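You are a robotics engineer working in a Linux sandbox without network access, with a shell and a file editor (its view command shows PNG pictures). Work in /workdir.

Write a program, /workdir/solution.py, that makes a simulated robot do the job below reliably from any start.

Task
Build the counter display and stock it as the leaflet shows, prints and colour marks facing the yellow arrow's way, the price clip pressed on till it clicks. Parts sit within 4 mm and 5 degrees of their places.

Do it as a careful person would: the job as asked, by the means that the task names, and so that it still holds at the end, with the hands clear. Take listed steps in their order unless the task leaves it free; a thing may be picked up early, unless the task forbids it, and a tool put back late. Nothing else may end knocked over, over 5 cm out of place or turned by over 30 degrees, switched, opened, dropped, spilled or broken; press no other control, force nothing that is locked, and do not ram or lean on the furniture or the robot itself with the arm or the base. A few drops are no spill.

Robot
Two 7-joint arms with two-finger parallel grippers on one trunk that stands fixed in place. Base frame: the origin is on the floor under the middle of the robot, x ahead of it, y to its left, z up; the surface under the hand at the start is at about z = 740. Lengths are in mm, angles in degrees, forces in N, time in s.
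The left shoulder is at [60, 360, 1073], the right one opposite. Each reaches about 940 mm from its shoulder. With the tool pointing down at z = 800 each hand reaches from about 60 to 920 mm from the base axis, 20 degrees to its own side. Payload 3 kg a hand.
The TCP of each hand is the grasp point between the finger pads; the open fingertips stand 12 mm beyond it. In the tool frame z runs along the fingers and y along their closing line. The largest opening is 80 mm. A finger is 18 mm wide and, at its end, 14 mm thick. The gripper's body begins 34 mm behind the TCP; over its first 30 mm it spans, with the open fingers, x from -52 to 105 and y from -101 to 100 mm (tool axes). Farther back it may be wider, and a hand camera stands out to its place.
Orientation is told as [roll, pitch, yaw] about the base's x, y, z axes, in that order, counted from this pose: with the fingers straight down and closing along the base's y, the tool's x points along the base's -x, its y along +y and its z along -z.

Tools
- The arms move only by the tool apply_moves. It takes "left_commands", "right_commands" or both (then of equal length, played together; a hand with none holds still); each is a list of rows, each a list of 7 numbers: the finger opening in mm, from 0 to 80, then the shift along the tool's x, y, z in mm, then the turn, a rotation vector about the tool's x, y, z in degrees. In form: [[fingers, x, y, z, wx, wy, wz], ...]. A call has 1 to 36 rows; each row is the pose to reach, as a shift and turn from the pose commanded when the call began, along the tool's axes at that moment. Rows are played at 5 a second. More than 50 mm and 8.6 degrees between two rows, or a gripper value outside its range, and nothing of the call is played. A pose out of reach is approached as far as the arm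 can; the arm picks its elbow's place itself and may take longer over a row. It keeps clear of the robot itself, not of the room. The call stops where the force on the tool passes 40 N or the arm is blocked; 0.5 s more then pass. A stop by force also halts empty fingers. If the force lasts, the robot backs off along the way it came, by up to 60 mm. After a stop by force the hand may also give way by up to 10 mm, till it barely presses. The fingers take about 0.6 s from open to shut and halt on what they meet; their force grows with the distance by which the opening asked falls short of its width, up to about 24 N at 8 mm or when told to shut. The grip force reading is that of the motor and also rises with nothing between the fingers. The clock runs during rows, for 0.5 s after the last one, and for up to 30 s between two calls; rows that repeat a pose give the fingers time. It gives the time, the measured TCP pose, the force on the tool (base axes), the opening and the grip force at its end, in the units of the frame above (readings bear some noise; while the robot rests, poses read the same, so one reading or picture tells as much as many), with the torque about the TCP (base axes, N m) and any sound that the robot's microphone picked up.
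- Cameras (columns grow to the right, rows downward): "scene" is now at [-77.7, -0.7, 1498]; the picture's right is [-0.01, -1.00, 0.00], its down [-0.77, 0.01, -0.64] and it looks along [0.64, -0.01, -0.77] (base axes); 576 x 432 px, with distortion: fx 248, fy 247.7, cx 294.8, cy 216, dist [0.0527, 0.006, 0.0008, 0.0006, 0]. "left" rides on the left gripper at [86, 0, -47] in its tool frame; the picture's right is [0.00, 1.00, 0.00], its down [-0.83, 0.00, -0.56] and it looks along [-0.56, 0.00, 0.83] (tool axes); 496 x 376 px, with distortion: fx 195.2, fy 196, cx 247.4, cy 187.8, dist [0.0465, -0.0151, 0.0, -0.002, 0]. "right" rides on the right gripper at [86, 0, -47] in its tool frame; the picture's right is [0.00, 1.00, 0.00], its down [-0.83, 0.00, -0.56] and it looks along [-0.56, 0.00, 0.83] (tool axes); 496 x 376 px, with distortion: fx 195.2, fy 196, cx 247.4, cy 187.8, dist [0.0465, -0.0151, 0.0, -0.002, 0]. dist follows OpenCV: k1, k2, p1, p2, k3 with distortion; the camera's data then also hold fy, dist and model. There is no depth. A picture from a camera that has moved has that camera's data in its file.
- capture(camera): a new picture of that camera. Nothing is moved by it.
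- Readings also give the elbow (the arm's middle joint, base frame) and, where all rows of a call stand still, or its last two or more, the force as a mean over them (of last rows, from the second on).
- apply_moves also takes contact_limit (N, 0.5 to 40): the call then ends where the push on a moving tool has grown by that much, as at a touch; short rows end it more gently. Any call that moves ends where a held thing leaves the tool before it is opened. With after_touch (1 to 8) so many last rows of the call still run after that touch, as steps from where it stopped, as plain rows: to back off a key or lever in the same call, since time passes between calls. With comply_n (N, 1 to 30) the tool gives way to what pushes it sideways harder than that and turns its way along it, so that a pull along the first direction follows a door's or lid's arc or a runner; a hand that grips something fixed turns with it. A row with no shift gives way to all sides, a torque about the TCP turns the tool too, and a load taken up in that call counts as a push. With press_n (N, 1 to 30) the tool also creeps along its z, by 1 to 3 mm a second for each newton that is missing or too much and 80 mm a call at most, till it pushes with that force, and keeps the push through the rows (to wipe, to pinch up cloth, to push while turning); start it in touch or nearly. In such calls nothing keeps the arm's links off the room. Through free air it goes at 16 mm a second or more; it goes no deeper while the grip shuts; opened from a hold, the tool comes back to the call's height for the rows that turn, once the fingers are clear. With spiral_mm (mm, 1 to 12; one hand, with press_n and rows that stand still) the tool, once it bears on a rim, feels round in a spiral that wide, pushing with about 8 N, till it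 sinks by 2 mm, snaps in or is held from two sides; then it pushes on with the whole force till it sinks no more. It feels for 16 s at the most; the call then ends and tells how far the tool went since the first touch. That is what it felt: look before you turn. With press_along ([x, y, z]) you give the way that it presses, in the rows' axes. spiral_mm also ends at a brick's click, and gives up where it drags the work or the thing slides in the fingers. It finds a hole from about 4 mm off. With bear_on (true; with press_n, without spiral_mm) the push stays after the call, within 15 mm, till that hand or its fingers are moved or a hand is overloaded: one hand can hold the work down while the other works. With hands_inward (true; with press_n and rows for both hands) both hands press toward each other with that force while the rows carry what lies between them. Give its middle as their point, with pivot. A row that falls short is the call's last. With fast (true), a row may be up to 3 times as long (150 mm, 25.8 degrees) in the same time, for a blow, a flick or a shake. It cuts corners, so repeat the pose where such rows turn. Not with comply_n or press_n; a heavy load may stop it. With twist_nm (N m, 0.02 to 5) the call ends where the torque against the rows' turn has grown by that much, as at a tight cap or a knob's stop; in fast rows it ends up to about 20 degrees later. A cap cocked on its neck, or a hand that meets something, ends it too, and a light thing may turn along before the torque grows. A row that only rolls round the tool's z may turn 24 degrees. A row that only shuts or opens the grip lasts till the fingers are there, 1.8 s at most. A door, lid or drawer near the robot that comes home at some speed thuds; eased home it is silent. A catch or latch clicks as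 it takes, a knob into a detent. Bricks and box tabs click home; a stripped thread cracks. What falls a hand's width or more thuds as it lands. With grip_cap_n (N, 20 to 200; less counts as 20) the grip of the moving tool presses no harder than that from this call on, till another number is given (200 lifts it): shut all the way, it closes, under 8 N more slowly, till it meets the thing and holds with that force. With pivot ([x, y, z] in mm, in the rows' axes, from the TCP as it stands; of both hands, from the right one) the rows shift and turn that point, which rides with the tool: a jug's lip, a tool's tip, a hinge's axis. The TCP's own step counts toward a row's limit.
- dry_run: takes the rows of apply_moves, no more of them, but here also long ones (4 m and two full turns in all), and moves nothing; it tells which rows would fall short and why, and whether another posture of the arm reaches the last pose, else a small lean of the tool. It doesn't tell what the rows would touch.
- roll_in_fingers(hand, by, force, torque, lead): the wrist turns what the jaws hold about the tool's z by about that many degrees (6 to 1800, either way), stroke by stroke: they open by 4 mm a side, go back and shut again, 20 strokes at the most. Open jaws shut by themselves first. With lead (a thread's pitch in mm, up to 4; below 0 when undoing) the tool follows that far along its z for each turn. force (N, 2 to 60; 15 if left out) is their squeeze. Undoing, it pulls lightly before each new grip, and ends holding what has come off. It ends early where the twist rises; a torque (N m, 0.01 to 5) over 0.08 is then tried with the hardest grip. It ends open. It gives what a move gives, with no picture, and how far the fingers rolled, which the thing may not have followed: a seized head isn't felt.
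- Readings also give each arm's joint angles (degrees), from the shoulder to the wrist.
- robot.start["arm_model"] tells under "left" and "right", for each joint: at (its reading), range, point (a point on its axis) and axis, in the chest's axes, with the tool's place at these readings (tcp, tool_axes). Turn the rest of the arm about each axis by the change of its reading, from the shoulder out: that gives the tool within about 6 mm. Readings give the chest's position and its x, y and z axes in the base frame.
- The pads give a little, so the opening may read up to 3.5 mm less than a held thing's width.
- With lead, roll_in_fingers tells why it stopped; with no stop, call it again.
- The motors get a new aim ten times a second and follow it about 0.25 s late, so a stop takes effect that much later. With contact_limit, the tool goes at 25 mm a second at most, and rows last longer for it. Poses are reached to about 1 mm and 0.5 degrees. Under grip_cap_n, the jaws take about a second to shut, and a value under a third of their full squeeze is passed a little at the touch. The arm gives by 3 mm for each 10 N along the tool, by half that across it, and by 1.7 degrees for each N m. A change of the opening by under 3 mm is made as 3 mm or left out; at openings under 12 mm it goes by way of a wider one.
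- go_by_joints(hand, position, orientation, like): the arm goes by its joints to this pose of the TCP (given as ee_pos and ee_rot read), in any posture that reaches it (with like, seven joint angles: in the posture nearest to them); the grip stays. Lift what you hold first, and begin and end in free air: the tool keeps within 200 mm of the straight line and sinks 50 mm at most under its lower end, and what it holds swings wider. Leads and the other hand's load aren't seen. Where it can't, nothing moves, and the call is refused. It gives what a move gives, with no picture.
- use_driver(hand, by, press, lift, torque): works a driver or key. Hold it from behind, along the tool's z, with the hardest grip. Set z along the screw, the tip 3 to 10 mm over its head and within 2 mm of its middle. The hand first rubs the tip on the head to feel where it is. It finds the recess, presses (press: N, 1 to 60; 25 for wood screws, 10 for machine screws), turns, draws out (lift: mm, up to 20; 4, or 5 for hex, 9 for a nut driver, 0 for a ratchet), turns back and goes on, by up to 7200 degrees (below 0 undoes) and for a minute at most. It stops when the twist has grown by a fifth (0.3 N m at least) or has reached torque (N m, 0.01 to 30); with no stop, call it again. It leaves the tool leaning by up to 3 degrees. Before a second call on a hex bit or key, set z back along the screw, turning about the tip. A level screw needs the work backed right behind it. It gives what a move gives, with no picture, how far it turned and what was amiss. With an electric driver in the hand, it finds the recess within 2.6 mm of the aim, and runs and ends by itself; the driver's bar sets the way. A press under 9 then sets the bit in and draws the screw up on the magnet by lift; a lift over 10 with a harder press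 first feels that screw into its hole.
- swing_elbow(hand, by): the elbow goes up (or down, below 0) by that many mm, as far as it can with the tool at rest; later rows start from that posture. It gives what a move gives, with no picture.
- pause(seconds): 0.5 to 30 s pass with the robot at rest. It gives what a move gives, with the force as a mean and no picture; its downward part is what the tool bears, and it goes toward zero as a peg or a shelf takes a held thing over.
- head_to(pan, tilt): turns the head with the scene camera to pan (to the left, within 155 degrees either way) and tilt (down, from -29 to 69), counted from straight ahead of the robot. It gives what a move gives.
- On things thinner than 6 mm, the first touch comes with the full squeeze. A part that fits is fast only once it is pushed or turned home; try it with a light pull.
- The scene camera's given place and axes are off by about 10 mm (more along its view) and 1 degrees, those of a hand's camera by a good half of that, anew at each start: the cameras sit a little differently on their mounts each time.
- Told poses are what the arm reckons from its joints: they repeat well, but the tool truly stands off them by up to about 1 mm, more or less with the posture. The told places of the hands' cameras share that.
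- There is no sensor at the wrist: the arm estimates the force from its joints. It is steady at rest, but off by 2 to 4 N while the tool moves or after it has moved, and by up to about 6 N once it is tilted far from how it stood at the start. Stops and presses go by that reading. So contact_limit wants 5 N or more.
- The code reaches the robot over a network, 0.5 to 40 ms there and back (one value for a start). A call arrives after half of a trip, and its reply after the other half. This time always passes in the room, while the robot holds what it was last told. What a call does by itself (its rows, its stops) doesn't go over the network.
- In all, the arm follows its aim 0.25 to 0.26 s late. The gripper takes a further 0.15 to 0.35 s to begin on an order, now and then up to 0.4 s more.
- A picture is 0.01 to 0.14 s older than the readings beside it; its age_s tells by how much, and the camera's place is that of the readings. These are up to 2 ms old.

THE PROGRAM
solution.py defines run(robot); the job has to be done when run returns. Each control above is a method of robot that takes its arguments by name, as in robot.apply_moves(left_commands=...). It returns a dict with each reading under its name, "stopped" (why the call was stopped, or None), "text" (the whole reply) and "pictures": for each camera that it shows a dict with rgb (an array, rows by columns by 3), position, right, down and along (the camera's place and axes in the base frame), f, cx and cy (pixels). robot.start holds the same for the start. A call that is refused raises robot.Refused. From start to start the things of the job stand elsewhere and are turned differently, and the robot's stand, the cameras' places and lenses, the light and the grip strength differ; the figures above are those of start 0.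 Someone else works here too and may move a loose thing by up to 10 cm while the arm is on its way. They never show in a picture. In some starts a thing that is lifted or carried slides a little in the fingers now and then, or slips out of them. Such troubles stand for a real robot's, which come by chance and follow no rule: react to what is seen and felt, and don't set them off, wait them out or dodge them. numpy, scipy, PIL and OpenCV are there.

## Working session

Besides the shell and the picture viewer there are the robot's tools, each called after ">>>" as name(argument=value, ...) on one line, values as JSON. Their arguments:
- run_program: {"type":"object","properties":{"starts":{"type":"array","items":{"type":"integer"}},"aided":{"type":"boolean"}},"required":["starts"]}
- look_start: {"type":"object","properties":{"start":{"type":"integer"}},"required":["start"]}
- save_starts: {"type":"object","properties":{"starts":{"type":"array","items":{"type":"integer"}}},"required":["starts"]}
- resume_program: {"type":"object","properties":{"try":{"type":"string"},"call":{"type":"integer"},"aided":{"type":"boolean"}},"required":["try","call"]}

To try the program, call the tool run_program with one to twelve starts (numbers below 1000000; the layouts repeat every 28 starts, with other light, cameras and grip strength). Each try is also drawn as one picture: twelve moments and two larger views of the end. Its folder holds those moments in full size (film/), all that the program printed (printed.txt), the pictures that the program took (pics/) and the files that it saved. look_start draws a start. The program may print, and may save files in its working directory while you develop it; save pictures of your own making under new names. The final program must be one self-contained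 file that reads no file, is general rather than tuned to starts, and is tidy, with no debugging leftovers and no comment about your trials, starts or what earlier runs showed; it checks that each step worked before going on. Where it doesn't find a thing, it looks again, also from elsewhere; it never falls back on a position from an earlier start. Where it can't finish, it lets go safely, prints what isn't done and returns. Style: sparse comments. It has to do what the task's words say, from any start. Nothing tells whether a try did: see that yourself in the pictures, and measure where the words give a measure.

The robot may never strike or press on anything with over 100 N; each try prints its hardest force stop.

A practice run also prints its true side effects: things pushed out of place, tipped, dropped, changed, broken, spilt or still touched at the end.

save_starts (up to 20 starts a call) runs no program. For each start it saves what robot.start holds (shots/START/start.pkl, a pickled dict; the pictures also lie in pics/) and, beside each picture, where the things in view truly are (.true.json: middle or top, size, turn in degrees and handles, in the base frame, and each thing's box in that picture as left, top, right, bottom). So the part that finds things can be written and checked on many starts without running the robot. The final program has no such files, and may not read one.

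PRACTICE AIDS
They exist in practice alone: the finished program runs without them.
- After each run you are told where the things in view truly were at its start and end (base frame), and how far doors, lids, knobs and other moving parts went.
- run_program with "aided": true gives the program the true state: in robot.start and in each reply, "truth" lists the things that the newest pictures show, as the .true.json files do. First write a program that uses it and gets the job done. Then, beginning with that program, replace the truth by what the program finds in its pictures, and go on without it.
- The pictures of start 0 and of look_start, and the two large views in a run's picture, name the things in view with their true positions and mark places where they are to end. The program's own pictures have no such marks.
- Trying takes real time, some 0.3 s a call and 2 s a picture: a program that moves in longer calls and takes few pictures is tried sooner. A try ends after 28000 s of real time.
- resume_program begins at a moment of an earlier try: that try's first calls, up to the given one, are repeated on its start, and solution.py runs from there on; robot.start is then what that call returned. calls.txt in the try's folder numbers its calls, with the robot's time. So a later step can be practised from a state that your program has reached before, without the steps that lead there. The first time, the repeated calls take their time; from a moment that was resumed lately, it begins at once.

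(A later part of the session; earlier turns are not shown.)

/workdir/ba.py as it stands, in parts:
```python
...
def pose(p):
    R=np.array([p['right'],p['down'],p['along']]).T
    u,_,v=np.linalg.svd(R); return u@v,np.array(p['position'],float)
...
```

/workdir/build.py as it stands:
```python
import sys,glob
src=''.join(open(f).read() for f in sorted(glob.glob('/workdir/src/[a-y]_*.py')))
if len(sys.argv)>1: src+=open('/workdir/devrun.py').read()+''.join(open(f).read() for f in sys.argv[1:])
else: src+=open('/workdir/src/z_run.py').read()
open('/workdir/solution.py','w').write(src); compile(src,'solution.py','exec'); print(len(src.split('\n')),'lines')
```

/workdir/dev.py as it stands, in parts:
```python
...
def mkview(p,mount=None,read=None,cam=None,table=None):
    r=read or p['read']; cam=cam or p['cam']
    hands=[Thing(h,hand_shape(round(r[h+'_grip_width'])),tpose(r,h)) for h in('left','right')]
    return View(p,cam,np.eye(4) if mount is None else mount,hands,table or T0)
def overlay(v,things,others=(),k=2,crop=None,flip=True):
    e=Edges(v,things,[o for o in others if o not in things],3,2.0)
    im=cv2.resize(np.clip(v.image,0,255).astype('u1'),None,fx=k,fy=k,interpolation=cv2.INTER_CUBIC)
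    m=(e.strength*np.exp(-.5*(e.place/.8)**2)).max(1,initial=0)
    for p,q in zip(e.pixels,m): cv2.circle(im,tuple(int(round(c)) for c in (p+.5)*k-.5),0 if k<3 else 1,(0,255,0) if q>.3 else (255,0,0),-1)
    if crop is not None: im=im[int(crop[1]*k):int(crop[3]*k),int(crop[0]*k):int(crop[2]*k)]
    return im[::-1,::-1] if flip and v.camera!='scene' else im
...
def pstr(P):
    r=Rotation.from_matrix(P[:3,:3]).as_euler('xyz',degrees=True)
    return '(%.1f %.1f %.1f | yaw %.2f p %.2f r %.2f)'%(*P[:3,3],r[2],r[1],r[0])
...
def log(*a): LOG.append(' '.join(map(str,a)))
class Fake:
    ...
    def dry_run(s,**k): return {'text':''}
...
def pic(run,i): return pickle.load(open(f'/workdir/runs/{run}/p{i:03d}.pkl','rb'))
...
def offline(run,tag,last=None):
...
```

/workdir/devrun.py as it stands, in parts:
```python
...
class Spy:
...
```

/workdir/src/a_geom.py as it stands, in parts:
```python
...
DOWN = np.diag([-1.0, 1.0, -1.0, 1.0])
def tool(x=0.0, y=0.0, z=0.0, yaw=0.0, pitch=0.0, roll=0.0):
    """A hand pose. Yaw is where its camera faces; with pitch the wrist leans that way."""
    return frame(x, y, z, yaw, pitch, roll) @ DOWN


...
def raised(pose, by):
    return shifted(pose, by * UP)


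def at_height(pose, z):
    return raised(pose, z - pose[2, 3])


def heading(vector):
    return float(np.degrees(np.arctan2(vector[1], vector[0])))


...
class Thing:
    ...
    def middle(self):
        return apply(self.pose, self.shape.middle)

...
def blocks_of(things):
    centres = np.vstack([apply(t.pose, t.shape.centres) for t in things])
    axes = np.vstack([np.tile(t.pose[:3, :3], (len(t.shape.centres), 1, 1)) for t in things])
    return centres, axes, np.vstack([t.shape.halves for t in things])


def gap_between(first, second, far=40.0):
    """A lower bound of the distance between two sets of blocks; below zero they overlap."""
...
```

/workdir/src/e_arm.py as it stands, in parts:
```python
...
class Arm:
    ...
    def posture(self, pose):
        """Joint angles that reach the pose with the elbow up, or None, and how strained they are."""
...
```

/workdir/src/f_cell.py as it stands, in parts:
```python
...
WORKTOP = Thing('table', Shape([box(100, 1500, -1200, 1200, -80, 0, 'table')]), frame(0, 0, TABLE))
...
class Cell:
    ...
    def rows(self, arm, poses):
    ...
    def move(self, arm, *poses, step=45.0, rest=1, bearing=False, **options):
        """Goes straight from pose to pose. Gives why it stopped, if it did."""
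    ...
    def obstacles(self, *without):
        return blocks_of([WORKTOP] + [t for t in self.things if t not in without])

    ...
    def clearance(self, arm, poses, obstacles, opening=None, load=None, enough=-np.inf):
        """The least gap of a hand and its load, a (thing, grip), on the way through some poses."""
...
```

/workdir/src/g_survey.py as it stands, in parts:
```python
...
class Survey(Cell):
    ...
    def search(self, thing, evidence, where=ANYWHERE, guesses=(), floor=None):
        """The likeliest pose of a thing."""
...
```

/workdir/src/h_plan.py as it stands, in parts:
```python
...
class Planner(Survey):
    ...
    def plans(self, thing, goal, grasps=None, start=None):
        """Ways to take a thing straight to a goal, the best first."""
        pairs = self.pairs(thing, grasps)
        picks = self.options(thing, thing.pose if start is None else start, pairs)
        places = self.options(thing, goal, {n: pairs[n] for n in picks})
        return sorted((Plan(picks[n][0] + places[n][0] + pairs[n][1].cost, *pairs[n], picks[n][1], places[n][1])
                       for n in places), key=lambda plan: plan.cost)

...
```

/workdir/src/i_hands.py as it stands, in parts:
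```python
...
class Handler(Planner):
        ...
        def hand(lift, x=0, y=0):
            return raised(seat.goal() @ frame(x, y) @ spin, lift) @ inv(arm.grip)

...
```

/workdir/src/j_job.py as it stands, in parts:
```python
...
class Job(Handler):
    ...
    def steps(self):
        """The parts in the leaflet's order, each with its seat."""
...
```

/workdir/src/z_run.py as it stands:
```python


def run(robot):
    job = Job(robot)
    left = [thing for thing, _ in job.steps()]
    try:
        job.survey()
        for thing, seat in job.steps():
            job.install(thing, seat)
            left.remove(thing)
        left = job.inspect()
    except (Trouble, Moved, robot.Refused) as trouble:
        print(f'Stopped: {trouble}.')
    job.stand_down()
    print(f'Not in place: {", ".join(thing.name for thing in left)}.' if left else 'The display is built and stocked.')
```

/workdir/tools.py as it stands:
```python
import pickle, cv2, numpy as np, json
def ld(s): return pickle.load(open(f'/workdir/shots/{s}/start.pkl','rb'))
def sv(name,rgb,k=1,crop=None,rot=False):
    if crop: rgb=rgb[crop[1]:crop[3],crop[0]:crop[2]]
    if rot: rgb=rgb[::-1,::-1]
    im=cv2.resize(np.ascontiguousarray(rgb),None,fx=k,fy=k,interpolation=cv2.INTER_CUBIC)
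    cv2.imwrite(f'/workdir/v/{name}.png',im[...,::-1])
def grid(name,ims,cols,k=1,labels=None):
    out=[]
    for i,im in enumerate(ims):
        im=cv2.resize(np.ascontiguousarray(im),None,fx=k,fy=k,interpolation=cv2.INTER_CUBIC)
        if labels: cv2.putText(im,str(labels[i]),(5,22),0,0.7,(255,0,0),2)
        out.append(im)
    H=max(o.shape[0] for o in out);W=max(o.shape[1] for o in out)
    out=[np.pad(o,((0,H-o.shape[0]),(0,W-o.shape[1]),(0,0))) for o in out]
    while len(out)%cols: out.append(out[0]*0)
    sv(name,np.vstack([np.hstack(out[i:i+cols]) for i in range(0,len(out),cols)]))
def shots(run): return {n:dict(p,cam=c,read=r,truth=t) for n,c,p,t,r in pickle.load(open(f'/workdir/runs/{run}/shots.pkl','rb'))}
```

```bash
cd /workdir && cat > why.py <<'E'
from dev import *
import sys
def why(J,t,goal,pose=None):
    pairs=J.pairs(t); pose=t.pose if pose is None else pose; ob=J.obstacles(t)
    print(t.name,pstr(pose),'->',pstr(goal))
    for nm,P in(('pick',pose),('place',goal)):
        C=collections.defaultdict(list)
        for n,(a,g) in pairs.items():
            H=P@g.pose; k=(a.name[0],int(round(heading((g.pose@DOWN)[:,0]))))
            gap=J.clearance(a,[H,raised(H,55)],ob,g.opening)
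            if H[2,2]>-.55: continue
            if gap<1.2:
                hb=blocks_of([a.hand(H,g.opening)]); C[k].append('x'+min((gap_between(hb,blocks_of([o])),o.name) for o in J.things+[WORKTOP] if o is not t)[1][:6]); continue
            s=max(a.posture(H)[1],a.posture(raised(H,55))[1]); C[k].append('ik' if s==np.inf else 'strain' if s>4 else 'OK')
        for k,v in C.items(): print(' ',nm,k,dict(collections.Counter(v)))
if __name__=='__main__':
    J=offline(sys.argv[1],sys.argv[2]); t,seat=list(J.steps())[int(sys.argv[3])]; why(J,t,seat.goal()); P=J.plans(t,seat.goal()); print([(p.arm.name[0],round(p.cost,1)) for p in P][:12])
E
python why.py 026_start6 99 17; python why.py 026_start14 99 5; python why.py 026_start7 99 0
cat > x5.py <<'E'
def run(robot):
    J=Job(Spy(robot)); out=[]
    for arm in J.arms: J.move(arm, at_height(arm.aim,1130))
    for park in ((430,570,1140),(330,640,1140)):
        for a in J.arms: J.move(a,tool(park[0],park[1]*a.side,park[2]))
        arm=J.right; J.move(arm,tool(450,-100,1100))
        for x,y,z,yaw in itertools.product(range(200,680,80),range(0,560,80),(790,900,1020),(0,90,180)):
            if park[0]==330 and (y<160 or x>520): continue
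            P=tool(x,y,z,yaw); t=robot.dry_run(**J.rows(arm,arm.steps([arm.aim,tool(450,0,1050,yaw),at_height(P,1050),P],2000,70)))['text']; j,s=arm.posture(P)
            out.append((park,x,y,z,yaw,t,s,j,J.left.joints))
        if park[0]==430:
          for x,y,z,yaw,p in itertools.product((200,240,280,320,360),(-100,-250,-400),(790,900),(0,90,180,-90),(0,)):
            P=tool(x,y,z,yaw,p); t=robot.dry_run(**J.rows(arm,arm.steps([arm.aim,tool(450,y,1000,yaw),at_height(P,z+60),P],2000,70)))['text']; j,s=arm.posture(P)
            out.append((None,x,y,z,yaw,t,s,j,J.left.joints))
    _pk.dump(out,open('reach.pkl','wb'))
E
python build.py x5.py
```

```text
topper (513.4 241.6 784.9 | yaw 0.15 p -0.12 r 1.14) -> (637.5 123.3 988.9 | yaw -8.02 p 0.30 r 0.68)
  pick ('l', 0) {'xheader': 2, 'xnear w': 2, 'xbrace': 3}
  pick ('l', 180) {'xheader': 2, 'xnear w': 2, 'xbrace': 3}
  pick ('r', 0) {'xheader': 2, 'xnear w': 2, 'xbrace': 3}
  pick ('r', 180) {'xheader': 2, 'xnear w': 2, 'xbrace': 3}
  place ('l', 0) {'OK': 5, 'ik': 1, 'xheader': 1}
  place ('l', 180) {'OK': 6, 'ik': 1}
  place ('r', 0) {'OK': 3, 'ik': 3, 'xheader': 1}
  place ('r', 180) {'OK': 4, 'ik': 3}
[]
serum tier (577.3 -209.7 749.0 | yaw -90.06 p 0.00 r 0.00) -> (388.4 86.8 816.0 | yaw -179.94 p 0.00 r 0.00)
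  pick ('l', 0) {'xleafle': 21}
  pick ('l', 180) {'xleafle': 21}
  pick ('r', 0) {'xleafle': 21}
  pick ('r', 180) {'xleafle': 21}
  place ('l', 0) {'OK': 12, 'xfar wi': 6, 'xnear w': 3}
  place ('l', 180) {'OK': 12, 'xnear w': 6, 'xfar wi': 3}
  place ('r', 0) {'OK': 12, 'xfar wi': 6, 'xnear w': 3}
  place ('r', 180) {'OK': 12, 'xnear w': 6, 'xfar wi': 3}
[]
clip (443.9 315.6 778.5 | yaw -1.85 p 0.00 r 0.00) -> (243.2 79.1 779.0 | yaw -83.38 p 0.00 r 0.00)
  pick ('l', 0) {'xheader': 19, 'xrack': 4, 'xbrace': 4, 'xtopper': 6}
  pick ('l', 180) {'xheader': 25, 'xbrace': 8}
  pick ('r', 0) {'xheader': 19, 'xrack': 4, 'xbrace': 4, 'xtopper': 6}
  pick ('r', 180) {'xheader': 25, 'xbrace': 8}
  place ('l', 0) {'OK': 17, 'xbase': 13, 'strain': 2, 'ik': 1}
  place ('l', 180) {'ik': 13, 'OK': 5, 'xbase': 11, 'strain': 2, 'xgreen ': 1, 'xtray': 1}
  place ('r', 0) {'OK': 20, 'xbase': 13}
  place ('r', 180) {'OK': 20, 'xbase': 11, 'xgreen ': 1, 'xtray': 1}
[]
2263 lines
```

>>> run_program(starts=[7])

```text
start 7: the program ran to its end; ended at 24 s after 731 calls; force stops 0; side effects: none; picture: runs/027_start7/film.png
truly, at the start (base frame, mm): display base middle [351.0, 92.0, 758.0], turned -83.0 degrees; stepped wing middle [395.0, 478.0, 849.0], turned -92.0 degrees; stepped wing middle [394.0, 443.0, 849.0], turned -92.0 degrees; back brace middle [391.0, 373.0, 777.0], turned -2.0 degrees; header card middle [392.0, 408.0, 799.0], turned -2.0 degrees; round topper middle [309.0, 321.0, 785.0], turned -2.0 degrees; lip balm tier middle [453.0, -203.0, 762.0], turned -89.0 degrees; lip balm carton middle [259.0, -204.0, 785.0], turned -89.0 degrees; lip balm carton middle [258.0, -92.0, 785.0], turned -89.0 degrees; lip balm carton middle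 [288.0, -384.0, 776.0], turned -46.0 degrees; serum tier middle [519.0, -202.0, 762.0], turned -89.0 degrees; serum bottle middle [259.0, -260.0, 788.0], turned -89.0 degrees; serum bottle middle [317.0, -237.0, 788.0], turned -89.0 degrees; serum bottle middle [258.0, -148.0, 788.0], turned -89.0 degrees; cream tier middle [387.0, -203.0, 762.0], turned -89.0 degrees; cream carton middle [387.0, -389.0, 782.0], turned -130.0 degrees
truly, at the end (base frame, mm): display base middle [351.0, 92.0, 758.0], turned -83.0 degrees; stepped wing middle [395.0, 478.0, 849.0], turned -92.0 degrees; stepped wing middle [394.0, 443.0, 849.0], turned -92.0 degrees; back brace middle [391.0, 373.0, 777.0], turned -2.0 degrees; header card middle [392.0, 408.0, 799.0], turned -2.0 degrees; round topper middle [309.0, 321.0, 785.0], turned -2.0 degrees; lip balm tier middle [453.0, -203.0, 762.0], turned -89.0 degrees; lip balm carton middle [259.0, -204.0, 785.0], turned -89.0 degrees; lip balm carton middle [258.0, -92.0, 785.0], turned -89.0 degrees; lip balm carton middle [288.0, -384.0, 776.0], turned -46.0 degrees; serum tier middle [519.0, -202.0, 762.0], turned -89.0 degrees; serum bottle middle [259.0, -260.0, 788.0], turned -89.0 degrees; serum bottle middle [317.0, -237.0, 788.0], turned -89.0 degrees; serum bottle middle [258.0, -148.0, 788.0], turned -89.0 degrees; cream tier middle [387.0, -203.0, 762.0], turned -89.0 degrees; cream carton middle [387.0, -389.0, 782.0], turned -130.0 degrees
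```

```bash
cd /workdir && python - <<'E'
import pickle,collections,re,numpy as np
R=pickle.load(open('runs/027_start7/reach.pkl','rb'))
def code(t):
    if 'fall short' not in t: return '.'
    m=re.search(r'row \d+: ([^;]*)',t).group(1); C[m]+=1
    return 'A' if 'other arm' in m else 'S' if 'stretch' in m else 'J' if 'joint' in m else 'B'
C=collections.Counter()
for park in [(430,570,1140),(330,640,1140),None]:
    D=collections.defaultdict(str)
    for p,x,y,z,yaw,t,s,j,lj in R:
        if p==park: D[x,y]+=code(t)+('' if park else ('%d'%min(s,9) if s<np.inf else 'i')); L=lj
    ys=sorted({y for x,y in D}); print(park,L,ys)
    for x in sorted({x for x,y in D}): print(x,' '.join(D[x,y] for y in ys))
print(C)
E
python - <<'E'
from dev import *
J=offline('026_start14',99); print(pstr(J.part['leaflet'].pose)); print([l for l in open('runs/026_start14/log.txt') if 'leaflet' in l])
J=offline('026_start6',99); print([(t.name,t.middle.astype(int).tolist()) for t in J.things if t.name in('header','near wing','brace','topper')])
v=mkview(pic('026_start14',1)); J=offline('026_start14',0); grid('a',[overlay(v,[J.part['leaflet']],[],2),cv2.resize(pic('026_start6',134)['rgb'][::-1,::-1].copy(),None,fx=2,fy=2)],2,.7)
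E
```

```text
(430, 570, 1140) [ -5.2 -25.7 -21.  132.8  -9.5  71.7 -21.3] [0, 80, 160, 240, 320, 400, 480]
200 ......... ......... ......... AA.AA.AA. AAAAAAAA. AAAAAAAA. SSSSSSSSS
280 ......... ......... ......... ......... ......... SSSSSSSSS SSSSSSSSS
360 ......... ......... ......... ......... ......... SSSSSSSSS SSSSSSSSS
440 ......... ......... ......... ......... ......... SSSSSSSSS SSSSSSSSS
520 ......... ......... ......... ......... SSSSSSSSS SSSSSSSSS SSSSSSSSS
600 ......... ......... ......... SSSSSSSSS SSSSSSSSS SSSSSSSSS SSSSSSSSS
(330, 640, 1140) [-12.4 -35.1 -27.7 138.  -16.2  74.6 -31.3] [160, 240, 320, 400, 480]
200 ......... AA.AA.AA. AAAAAAAA. AAAAAAAA. SSSSSSSSS
280 ......... ......... ......... SSSSSSSSS SSSSSSSSS
360 ......... ......... ......... SSSSSSSSS SSSSSSSSS
440 ......... ......... ......... SSSSSSSSS SSSSSSSSS
520 ......... ......... SSSSSSSSS SSSSSSSSS SSSSSSSSS
None [ -5.2 -25.7 -21.  132.8  -9.5  71.7 -21.3] [-400, -250, -100]
200 JiBiBiJiBiBiJiJi JiJiJiJiJiJiBiJi .i.i.iJ3.i.i.i.i
240 JiBiBiJiBiJiJiJi JiJiBiJiJiJiJiJi .2.2.2J3.2.2.2.4
280 JiBiBiJiBiBiBiJi JiJiJiJiJiJiJiJi .1.1.1.2.1.1.1.3
320 .i.iBi.i.i.iBi.i .i.i.i.i.i.i.i.i .0.0.0.1.1.1.1.3
360 .i.i.3.2.i.i.i.i .2.2.2.3.2.2.2.3 .0.0.0.1.0.0.0.3
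Counter({'the arm is stretched': 216, 'the arm would meet the other arm': 44, 'joint 2, 4 at its end (1 is at the shoulder)': 20, "the arm would meet the robot's body": 16, 'joint 4 at its end (1 is at the shoulder)': 14, 'joint 4, 7 at its end (1 is at the shoulder)': 1, 'joint 7 at its end (1 is at the shoulder)': 1})
(654.8 -342.0 740.0 | yaw -87.39 p 0.00 r 0.00)
['leaflet 0.71 0.73 (654.8 -342.0 740.0 | -87.4 0.0 0.0)\n']
[('brace', [565, 148, 812]), ('header', [563, 134, 940]), ('near wing', [443, 86, 843]), ('topper', [513, 241, 784])]
```

View /workdir/v/a.png

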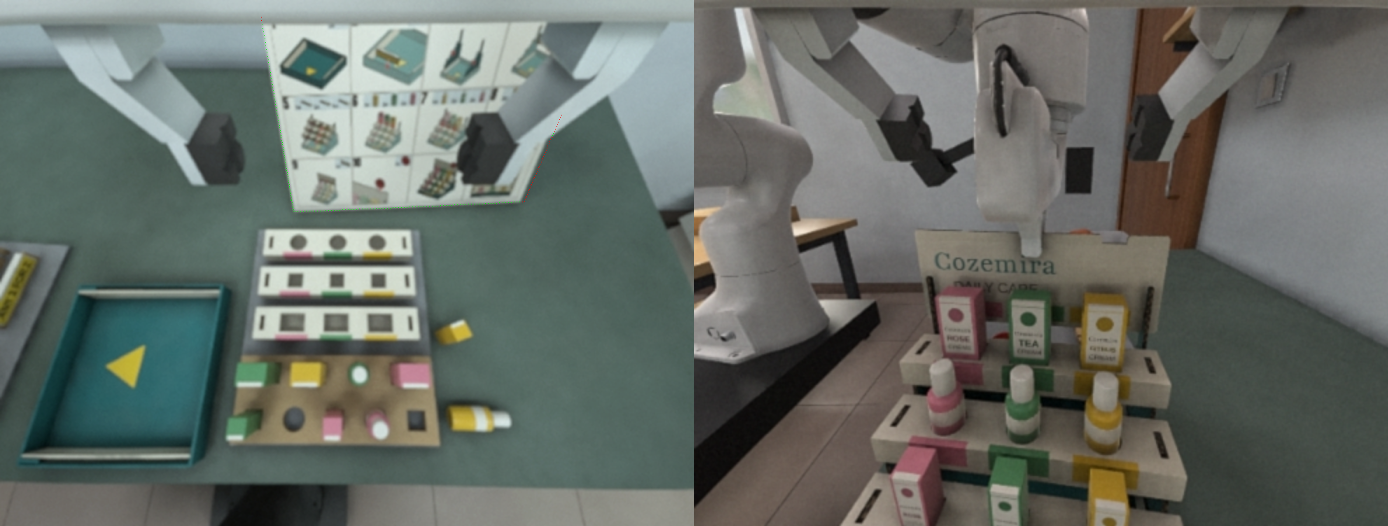

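```bash
cd /workdir && python - <<'E'
from dev import *
J=offline('026_start7',0); a=J.right; print(a.low,a.high)
for x in (400,380,360,340,320,300):
    for z in (790,900):
        j,s=a.posture(tool(x,-400,z,0)); print(x,z,j,round(s,1))
E
```

```text
[-164.  -99. -164.    6. -164.  -33. -209.] [164.  99. 164. 174. 164. 179. 119.]
400 790 [ -6.69   9.65  -0.01 164.65  -0.     5.71  -6.69] 1.5
400 900 [ -6.69 -15.9   -0.01 166.25   0.    29.68  -6.69] 1.7
380 790 [ -7.1    8.16  -0.01 167.98  -0.     3.9   -7.1 ] 2.1
380 900 [ -7.1  -19.62  -0.01 169.61  -0.    30.06  -7.1 ] 2.5
360 790 None inf
360 900 None inf
340 790 None inf
340 900 None inf
320 790 None inf
320 900 None inf
300 790 None inf
300 900 None inf
```

```bash
cd /workdir; ls; wc -l src/*.py; cat build.py; cat cfg.py; cat x3.py; cat devstate.py
```

```text
an.py
ba.py
base0.py
build.py
cal0.pkl
cfg.py
dev.py
devrun.py
devstate.py
ed.py
kin.py
kk.sh
lg.sh
meas.py
pics
runs
shots
solution.py
src
start0
t1.pkl
t1.py
t10.py
t11.py
t12.py
t13.py
t14.py
t15.py
t16.py
t17.py
t18.py
t19.py
t2.py
t20.py
t3.py
t4.py
t5.py
t6.py
t7.py
t8.py
t9.py
tools.py
v
why.py
x1.py
x2.py
x3.py
x4.py
x5.py
   264 src/a_geom.py
   153 src/b_models.py
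   277 src/c_vision.py
   175 src/d_search.py
   116 src/e_arm.py
   233 src/f_cell.py
   362 src/g_survey.py
   227 src/h_plan.py
   239 src/i_hands.py
   171 src/j_job.py
    15 src/z_run.py
  2232 total
import sys,glob
src=''.join(open(f).read() for f in sorted(glob.glob('/workdir/src/[a-y]_*.py')))
if len(sys.argv)>1: src+=open('/workdir/devrun.py').read()+''.join(open(f).read() for f in sys.argv[1:])
else: src+=open('/workdir/src/z_run.py').read()
open('/workdir/solution.py','w').write(src); compile(src,'solution.py','exec'); print(len(src.split('\n')),'lines')
RESUME=None; STOP=99
def run(robot):
    J=Job(Spy(robot).fill() if RESUME else Spy(robot))
    try:
        if RESUME: load_state(J,'/workdir/runs/%s/state_%d.pkl'%RESUME); J.robot.n+=2
        else: J.survey()
        for i,(thing,seat) in enumerate(J.steps()):
            if RESUME and i<RESUME[1]: continue
            if i>STOP: break
            save_state(J,i); log('== step',i,thing.name,'call',J.robot.n)
            J.install(thing,seat)
        else:
            save_state(J,50); log('== step 50 inspect call',J.robot.n)
            log('NOTE inspect',[t.name for t in J.inspect()])
            J.stand_down(); log('DONE')
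    except Exception as e: log('FAIL',repr(e),' < '.join('%s:%d'%(f.name,f.lineno) for f in traceback.extract_tb(e.__traceback__)[::-1])); save_state(J,99)
import os,traceback
def save_state(J,tag):
    st=dict(table=J.table,n=J.robot.n,np=J.robot.np,things=[(t.name,t.pose,t.host and t.host.name,t.play,t.sure) for t in J.things],arms=[(a.mount,a.camera,a.asked,a.aim,a.moves) for a in J.arms],
            last={k:v for k,v in J.robot.last.items() if k not in('pictures','truth')},model=J.robot.start['arm_model'],held=[(a.held and a.held.name,a.grip,getattr(a,'width',0)) for a in J.arms],
            over=[(v.image,v.pose) for v in getattr(J,'overviews',[])])
    _pk.dump(st,open('state_%s.pkl'%tag,'wb'))
def load_state(J,path):
    st=_pk.load(open(path,'rb'))
    for n,p,h,pl,*su in st['things']: J.put(J.part[n],p,h and J.part[h],pl); J.part[n].sure=(su or [True])[0]
    for a,s in zip(J.arms,st['arms']): a.mount,a.camera,a.asked,a.aim,a.moves=s
    J.robot.n=st['n']; J.overviews=[]; J.table=st.get('table',J.table)
    for a,(im,p) in zip(J.arms,st['over']):
        v=View(J.robot.start['pictures'][a.name],a.name,np.eye(4),[],J.table); v.image,v.pose=im,p; J.overviews.append(v)
```

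```bash
cd /workdir; cat src/a_geom.py src/b_models.py
```

```text
"""Builds the counter display and stocks it as its leaflet shows.

Every part is found by fitting a model of it to the hand cameras' pictures. A part's frame has x to
the right as a customer sees it, y to the back and z up. Lengths are in mm, angles in degrees.
"""
import collections
import copy
import functools
import itertools

import cv2
import numpy as np
from scipy.cluster.vq import kmeans2
from scipy.optimize import least_squares
from scipy.spatial import ConvexHull
from scipy.spatial.transform import Rotation

TABLE = 740.0
PLATE = 9.0
UP = np.array([0.0, 0.0, 1.0])


# ---------------------------------------------------------------- poses

def frame(x=0.0, y=0.0, z=0.0, yaw=0.0, pitch=0.0, roll=0.0):
    cr, cp, cy = np.cos(np.radians([roll, pitch, yaw]))
    sr, sp, sy = np.sin(np.radians([roll, pitch, yaw]))
    return np.array([[cy * cp, cy * sp * sr - sy * cr, cy * sp * cr + sy * sr, x],
                     [sy * cp, sy * sp * sr + cy * cr, sy * sp * cr - cy * sr, y],
                     [-sp, cp * sr, cp * cr, z],
                     [0.0, 0.0, 0.0, 1.0]])


DOWN = np.diag([-1.0, 1.0, -1.0, 1.0])


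def tool(x=0.0, y=0.0, z=0.0, yaw=0.0, pitch=0.0, roll=0.0):
    """A hand pose. Yaw is where its camera faces; with pitch the wrist leans that way."""
    return frame(x, y, z, yaw, pitch, roll) @ DOWN


def inv(pose):
    out = np.eye(4)
    out[:3, :3] = pose[:3, :3].T
    out[:3, 3] = -pose[:3, :3].T @ pose[:3, 3]
    return out


def apply(pose, points):
    return np.asarray(points, float) @ pose[:3, :3].T + pose[:3, 3]


def twist(vector):
    out = np.eye(4)
    out[:3, :3] = cv2.Rodrigues(np.radians(np.asarray(vector[3:], float)))[0]
    out[:3, 3] = vector[:3]
    return out


def untwist(pose):
    return np.r_[pose[:3, 3], Rotation.from_matrix(pose[:3, :3]).as_rotvec(degrees=True)]


def shifted(pose, by):
    out = pose.copy()
    out[:3, 3] += by
    return out


def raised(pose, by):
    return shifted(pose, by * UP)


def at_height(pose, z):
    return raised(pose, z - pose[2, 3])


def heading(vector):
    return float(np.degrees(np.arctan2(vector[1], vector[0])))


def wrap(angle):
    return (angle + 180.0) % 360.0 - 180.0


def apart(a, b):
    """Distance and angle between two poses."""
    step = untwist(inv(a) @ b)
    return np.linalg.norm(step[:3]), np.linalg.norm(step[3:])


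def between(a, b, share):
    return a @ twist(untwist(inv(a) @ b) * share)


# ---------------------------------------------------------------- shapes

COLOURS = {
    'table': (85, 105, 98), 'teal': (44, 102, 104), 'white': (210, 220, 205), 'card': (190, 198, 182),
    'plate': (102, 110, 118), 'wood': (138, 122, 90), 'flute': (74, 66, 52), 'red': (145, 48, 42),
    'pink': (200, 140, 156), 'green': (94, 158, 110), 'yellow': (200, 183, 60), 'hollow': (92, 95, 84),
    'slot': (28, 36, 34), 'clip': (175, 185, 178), 'price': (195, 183, 75), 'paper': (215, 225, 213),
    'hand': (90, 100, 100), 'label': (220, 232, 218), 'letters': (200, 165, 158), 'ink': (62, 58, 24)}
MATERIAL = {name: i for i, name in enumerate(COLOURS)}
PALETTE = np.array(list(COLOURS.values()), np.float32)


class Prism:
    """A convex outline drawn out along one axis."""

    def __init__(self, outline, axis, low, high, material, rim=None):
        outline = np.array(outline, float)
        count = len(outline)
        across = [i for i in range(3) if i != axis]
        self.corners = np.zeros((2 * count, 3))
        self.corners[:, across] = np.tile(outline, (2, 1))
        self.corners[:, axis] = np.repeat([low, high], count)
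        side = np.roll(outline, -1, 0) - outline
        out = side[:, ::-1] * [1, -1] / np.linalg.norm(side, axis=1)[:, None]
        out *= np.sign(((outline - outline.mean(0)) * out).sum(1))[:, None]
        self.normals = np.zeros((count + 2, 3))
        self.normals[:count, across] = out
        self.normals[count:, axis] = -1, 1
        self.offsets = np.r_[(out * outline).sum(1), -low, high]
        self.materials = np.array([MATERIAL[rim or material]] * count + [MATERIAL[material]] * 2)
        self.middle = self.corners.mean(0)
        self.radius = np.linalg.norm(self.corners - self.middle, axis=1).max()
        ring = np.arange(count)
        ahead = np.roll(ring, -1)
        self.round = count > 8
        self.edges = [(a, b, a, count) for a, b in zip(ring, ahead)]
        if high - low > 0.3:
            self.edges += [(a + count, b + count, a, count + 1) for a, b in zip(ring, ahead)]
            self.edges += [(b, b + count, a, b) for a, b in zip(ring, ahead)]
        else:
            self.edges = [(a, b, count, count + 1) for a, b in zip(ring, ahead)]

    def moved(self, pose):
        out = copy.copy(self)
        out.corners, out.middle = apply(pose, self.corners), apply(pose, self.middle)
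        normals = self.normals @ np.linalg.inv(pose[:3, :3])
        lengths = np.linalg.norm(normals, axis=1)
        out.normals = normals / lengths[:, None]
        out.offsets = self.offsets / lengths + out.normals @ pose[:3, 3]
        return out


def rectangle(u0, u1, v0, v1):
    return [(u0, v0), (u1, v0), (u1, v1), (u0, v1)]


def circle(u, v, radius, count=24):
    angles = np.arange(count) * 2 * np.pi / count
    radius *= 1 + (np.pi / count) ** 2 / 3
    return np.c_[u + radius * np.cos(angles), v + radius * np.sin(angles)]


def box(x0, x1, y0, y1, z0, z1, material, axis=2, rim=None):
    spans = [sorted(s) for s in ((x0, x1), (y0, y1), (z0, z1))]
    along = spans.pop(axis)
    return Prism(rectangle(*spans[0], *spans[1]), axis, *along, material, rim)


def decal(outline, axis, level, material, layer=1):
    return Prism(outline, axis, level - 0.04 * layer, level + 0.04 * layer, material)


class Shape:
    """Prisms for what the cameras see, and blocks (x0, x1, y0, y1, z0, z1) for what a hand can hit."""

    def __init__(self, prisms, blocks=None):
        self.prisms = prisms
        if blocks is None:
            blocks = [np.c_[p.corners.min(0), p.corners.max(0)].ravel() for p in prisms]
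            blocks = [b for b in blocks if (b[1::2] - b[::2]).min() > 0.5]
        blocks = np.array(blocks, float).reshape(-1, 3, 2)
        self.centres, self.halves = blocks.mean(2), abs(blocks[..., 1] - blocks[..., 0]) / 2
        self.corners = np.vstack([p.corners for p in prisms])
        self.low, self.high = self.corners.min(0), self.corners.max(0)
        self.middle = (self.low + self.high) / 2
        self.radius = np.linalg.norm(self.high - self.middle)
        self.ends = np.array([p.corners[list(e[:2])] for p in prisms for e in p.edges])
        self.faces = np.array([p.normals[list(e[2:])] for p in prisms for e in p.edges])
        self.smooth = np.array([p.round and max(e[2:]) < len(p.normals) - 2 for p in prisms for e in p.edges])


Ball = collections.namedtuple('Ball', 'middle radius')


class Thing:
    def __init__(self, name, shape, pose):
        self.name, self.shape, self.pose = name, shape, pose

    @property
    def middle(self):
        return apply(self.pose, self.shape.middle)

    @property
    def corners(self):
        return apply(self.pose, self.shape.corners)

    @property
    def bounds(self):
        return Ball(self.middle, self.shape.radius)

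    def at(self, pose):
        return Thing(self.name, self.shape, pose)


def cast(origin, rays, things):
    """Depth, thing, material and normal where unit rays first hit."""
    with np.errstate(divide='ignore', invalid='ignore'):
        depth = np.where(rays[:, 2] < -1e-3, (TABLE - origin[2]) / rays[:, 2], 1e5)
        owner = np.full(len(rays), -1)
        material = np.full(len(rays), MATERIAL['table'])
        facing = np.tile(UP, (len(rays), 1))
        for number, thing in enumerate(things):
            start = apply(inv(thing.pose), origin)
            local = rays @ thing.pose[:3, :3]
            near = np.flatnonzero(passes(start, local, thing.shape))
            if not len(near):
                continue
            local = local[near]
            for prism in thing.shape.prisms:
                some = np.flatnonzero(passes(start, local, prism))
                if not len(some):
                    continue
                slope = local[some] @ prism.normals.T
                reach = (prism.offsets - prism.normals @ start) / (slope + 1e-12)
                entering = np.where(slope < 0, reach, -1e9)
                face, enter = entering.argmax(1), entering.max(1)
                leave = np.where(slope >= 0, reach, 1e9).min(1)
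                hit = (enter < leave) & (enter > 0) & (enter < depth[near[some]])
                index, face = near[some[hit]], face[hit]
                depth[index], owner[index], material[index] = enter[hit], number, prism.materials[face]
                facing[index] = prism.normals[face] @ thing.pose[:3, :3].T
    return depth, owner, material, facing


def passes(start, rays, body):
    to = body.middle - start
    gap = to @ to - body.radius ** 2
    return rays @ to > np.sqrt(gap) if gap > 0 else np.ones(len(rays), bool)


def blocks_of(things):
    centres = np.vstack([apply(t.pose, t.shape.centres) for t in things])
    axes = np.vstack([np.tile(t.pose[:3, :3], (len(t.shape.centres), 1, 1)) for t in things])
    return centres, axes, np.vstack([t.shape.halves for t in things])


def gap_between(first, second, far=40.0):
    """A lower bound of the distance between two sets of blocks; below zero they overlap."""
    (ca, ra, ha), (cb, rb, hb) = first, second
    ea, eb = (abs(ra) @ ha[..., None])[..., 0], (abs(rb) @ hb[..., None])[..., 0]
    i, j = np.nonzero((abs(ca[:, None] - cb) - ea[:, None] - eb).max(2) < far)
    if not len(i):
        return far
    a, b = ra[i].transpose(0, 2, 1), rb[j].transpose(0, 2, 1)
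    axes = np.concatenate([a, b, np.cross(a[:, :, None], b[:, None]).reshape(-1, 9, 3)], 1)
    length = np.linalg.norm(axes, axis=2)
    gaps = (abs(axes @ (ca[i] - cb[j])[..., None]) - abs(axes @ ra[i]) @ ha[i][..., None]
            - abs(axes @ rb[j]) @ hb[j][..., None])[..., 0]
    return min(far, np.where(length > 0.05, gaps / np.maximum(length, 0.05), -1e3).max(1).min())


# ---------------------------------------------------------------- the parts

SIDE = 111.5
FLOOR = 4.0
POCKETS = {'pink': -66.0, 'green': 0.0, 'yellow': 66.0}
STEPS = {'lip balm': (-68.5, 36.0), 'serum': (-19.5, 72.0), 'cream': (29.5, 108.0)}
SIZES = {'cream': (36.0, 26.0, 84.0), 'serum': (28.0, 28.0, 78.0), 'lip balm': (22.0, 22.0, 72.0)}


def base_shape(w=117.8, d=110.2, h=36.0, wall=3.2, floor=3.0, inner=104.7, lining=2.6, stop=-82.5,
               arrow=-8.6, point=-59.0, half=30.0):
    parts = [box(-w, w, -d, d, 0, floor, 'teal'), box(-w, w, -d, wall - d, floor, h, 'teal'),
             box(-w, w, d - wall, d, floor, h, 'teal'),
             decal([(-half, arrow), (half, arrow), (0, point)], 2, floor, 'yellow')]
    for s in (-1, 1):
        parts += [box(s * (w - wall), s * w, wall - d, d - wall, floor, h, 'teal'),
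                  box(s * inner, s * (inner + lining), wall - d, d - wall, floor, h, 'white'),
                  box(s * (inner + lining), s * (w - wall), wall - d, stop, floor, h, 'teal'),
                  box(s * (inner + lining), s * (w - wall), stop, d - wall, floor, h - 8, 'slot')]
    return Shape(parts, [(-w, w, -d, d, 0, floor), (-w, w, -d, wall - d, 0, h), (-w, w, d - wall, d, 0, h),
                         (-w, -inner, -d, d, 0, h), (inner, w, -d, d, 0, h)])


def wing_shape(front=-93.1, back=93.9, post=54.1, behind=72.9, top=200.0, ledge=89.0, slot=2.7, low=170.0,
               deep=64.0, tab=10.0, rise=26.0, step=24.5):
    outlines = [rectangle(post, behind, 0, low), rectangle(post, 63.5 - slot, low, top),
                rectangle(63.5 + slot, behind, low, top), rectangle(behind, back, 0, deep),
                rectangle(behind, 82.5 - slot, deep, ledge), rectangle(82.5 + slot, back, deep, ledge)]
    for y, z in STEPS.values():
        outlines += [rectangle(front if z < 40 else y - step, post if z > 100 else y + 49 - step, 0, z),
                     [(y - tab, z), (y + tab, z), (y + tab, z + rise - 5), (y + tab - 2.5, z + rise),
                      (y - tab + 2.5, z + rise), (y - tab, z + rise - 5)]]
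    return Shape([Prism(o, 0, -2, 2, 'teal', 'flute') for o in outlines])


def slotted(height, slot, material, w=123.0, gap=2.4):
    outlines = [rectangle(-w, w, slot, height), rectangle(gap - SIDE, SIDE - gap, 0, slot),
                rectangle(-w, -SIDE - gap, 0, slot), rectangle(SIDE + gap, w, 0, slot)]
    return [Prism(o, 1, -2, 2, material, 'flute') for o in outlines]


def brace_shape(top=56.0, slot=24.0, w=123.0):
    return Shape(slotted(top, slot, 'wood', w))


def header_shape(top=100.0, slot=24.0, w=123.0, notch=92.0, left=63.0, right=87.0, bar=30.0, low=6.0, high=24.0):
    parts = slotted(notch, slot, 'card', w)
    parts += [Prism(rectangle(a, b, notch, top), 1, -2, 2, 'card', 'flute') for a, b in ((-w, left), (right, w))]
    parts += [decal(rectangle(x - bar, x + bar, low, high), 1, -2, colour) for colour, x in POCKETS.items()]
    return Shape(parts)


def topper_shape(r=27.8, face=-5.4, thick=3.0, back=5.5, w=10.0, roof=-2.0, under=-7.0, foot=-25.0, lip=3.0):
    return Shape([Prism(circle(0, 0, r, 32), 1, face, face + thick, 'red'),
                  box(-w, w, face + thick, back, under, roof, 'red'), box(-w, w, back - lip, back, foot, under, 'red'),
                  decal(rectangle(-18, 18, -10, 10), 1, face, 'letters')],
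                 [(-r, r, face, face + thick, -14, 14), (-14, 14, face, face + thick, -r, r),
                  (-21, 21, face, face + thick, -21, 21), (-w, w, face, back, foot, roof)])


def clip_shape(w=55.0, face=-5.3, back=5.3, plate=3.1, lip=3.1, roof=3.0, drop=23.0, short=14.5):
    return Shape([box(-w, w, face, face + plate, -drop, 0, 'clip'), box(-w, w, face + plate, back - lip, -roof, 0, 'clip'),
                  box(-w, w, back - lip, back, -short, 0, 'clip'),
                  decal(rectangle(2 - w, w - 2, 2 - drop, -2), 1, face, 'price'),
                  *(decal(rectangle(x - 1.1, x + 1.1, -16, -8), 1, face, 'ink', 2) for x in (-32.8, -26.0, 12.6, 24.2))])


def tier_shape(kind, w=123.0, d=23.0, h=26.0, play=0.8, mark=24.0, band=-17.3, slot=3.0, long=11.0):
    width, depth, _ = SIZES[kind]
    parts = [box(-w, w, -d, d, 0, h, 'white')]
    parts += [decal(rectangle(x - slot, x + slot, -long, long), 2, h, 'hollow') for x in (-SIDE, SIDE)]
    for colour, x in POCKETS.items():
        u, v = width / 2 + play, depth / 2 + play
        parts += [decal(circle(x, 0, u) if kind == 'serum' else rectangle(x - u, x + u, -v, v), 2, h, 'hollow'),
                  decal(rectangle(x - mark, x + mark, -d, band), 2, h, colour),
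                  decal(rectangle(x - mark, x + mark, 0, h), 1, -d, colour)]
    return Shape(parts)


def carton_shape(kind, colour, share=0.415, foot=0.325, strip=4.5):
    width, depth, height = SIZES[kind]
    u, v = width * share, depth / 2
    return Shape([box(-width / 2, width / 2, -v, v, 0, height, colour),
                  decal(rectangle(-u, u, height * foot, height), 1, -v, 'label'),
                  decal(circle(0, height * 0.825, width * 0.19, 12), 1, -v, colour, 2),
                  decal(rectangle(-u, u, -v, strip - v), 2, height, 'label')])


def bottle_shape(colour, r=13.8, low=29.6, high=44.4, neck=52.4, cap=8.9, top=77.8):
    rings = [(r, 0, low, colour), (r, low, high, 'label'), (r, high, neck, colour), (cap, neck, top, 'label')]
    return Shape([Prism(circle(0, 0, radius), 2, z0, z1, material) for radius, z0, z1, material in rings],
                 [(-r, r, -r, r, 0, neck), (-cap, cap, -cap, cap, neck, top)])


def goods_shape(kind, colour):
    return bottle_shape(colour) if kind == 'serum' else carton_shape(kind, colour)


CARD_SLOTS = {'brace': -35.0, 'header': 0.0, 'near wing': 35.0, 'far wing': 70.0}


def rack_shape(w=139.5, front=-129.7, back=100.0, fin=-90.0, thick=2.0, left=-5.0, right=115.0, high=25.7,
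               stand=-80.0, tall=29.0, comb=50.0, wide=8.0, teeth=15.0):
    parts = [box(-w, w, front, back, -PLATE, 0, 'plate'), box(left, right, fin - thick, fin + thick, 0, high, 'wood'),
             box(stand - 30, stand + 30, fin - thick, fin + thick, 0, tall, 'wood')]
    slots = [-52.0, *CARD_SLOTS.values(), 87.0]
    for x in (-comb, comb):
        parts += [box(x - wide, x + wide, a + 2.5, b - 2.5, 0, teeth, 'wood') for a, b in zip(slots, slots[1:])]
    return Shape(parts)


def tray_shape(w=145.0, front=-160.0, back=169.0, u=140.0, near=-155.0, far=-45.0, h=12.0):
    return Shape([box(-w, w, front, back, -PLATE, 0, 'plate'), box(-u, u, near, far, 0, h, 'wood')])


def leaflet_shape():
    return Shape([box(-211.7, 211.7, 0, 3, 0, 304, 'paper').moved(frame(0, 0, 5, roll=-30.7))],
                 [(-215, 215, y, 200, y * 1.684, y * 1.684 + 26) for y in np.arange(0, 156, 12.0)])


def joined(*parts):
    """One shape of several, each given with its pose."""
    return Shape([prism.moved(pose) for shape, pose in parts for prism in shape.prisms])


@functools.cache
def forearm_shape(length):
    return Shape([box(-60, length + 60, -75, 75, -70, 70, 'hand')])


PALM = [(-23, 23, -102, 102, -70, -34), (-28, 28, -99, 99, -125, -70), (-53, -23, -18, 18, -84, -44),
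        (-50, 50, -50, 50, -190, -110), (-62, 62, -100, 100, -150, -118), (-70, 70, -70, 70, -290, -190),
        (23, 80, -7, 7, -100, -68), (70, 114, -19, 19, -86, -47)]


@functools.cache
def palm_shape():
    return Shape([box(*b, 'hand') for b in PALM])


@functools.cache
def hand_shape(opening):
    """A hand with its wrist and camera, in the tool's frame."""
    parts, blocks = palm_shape().prisms[:6], PALM[:]
    y = opening / 2
    for s in (-1, 1):
        parts += [box(-9, 9, s * y, s * (y + 14), -7, 12, 'hand'),
                  Prism([(s * (y + a), z) for a, z in ((6, -7), (15, -7), (27, -34), (12, -34))], 0, -11, 11, 'hand')]
        blocks += [(-9, 9, s * y, s * (y + 14), -5, 12), (-10, 10, s * y, s * (y + 17), -13, -5),
                   (-11, 11, s * (y + 5), s * (y + 22), -23, -13), (-11, 11, s * (y + 5), s * (y + 27), -34, -23)]
    return Shape(parts, blocks)
```

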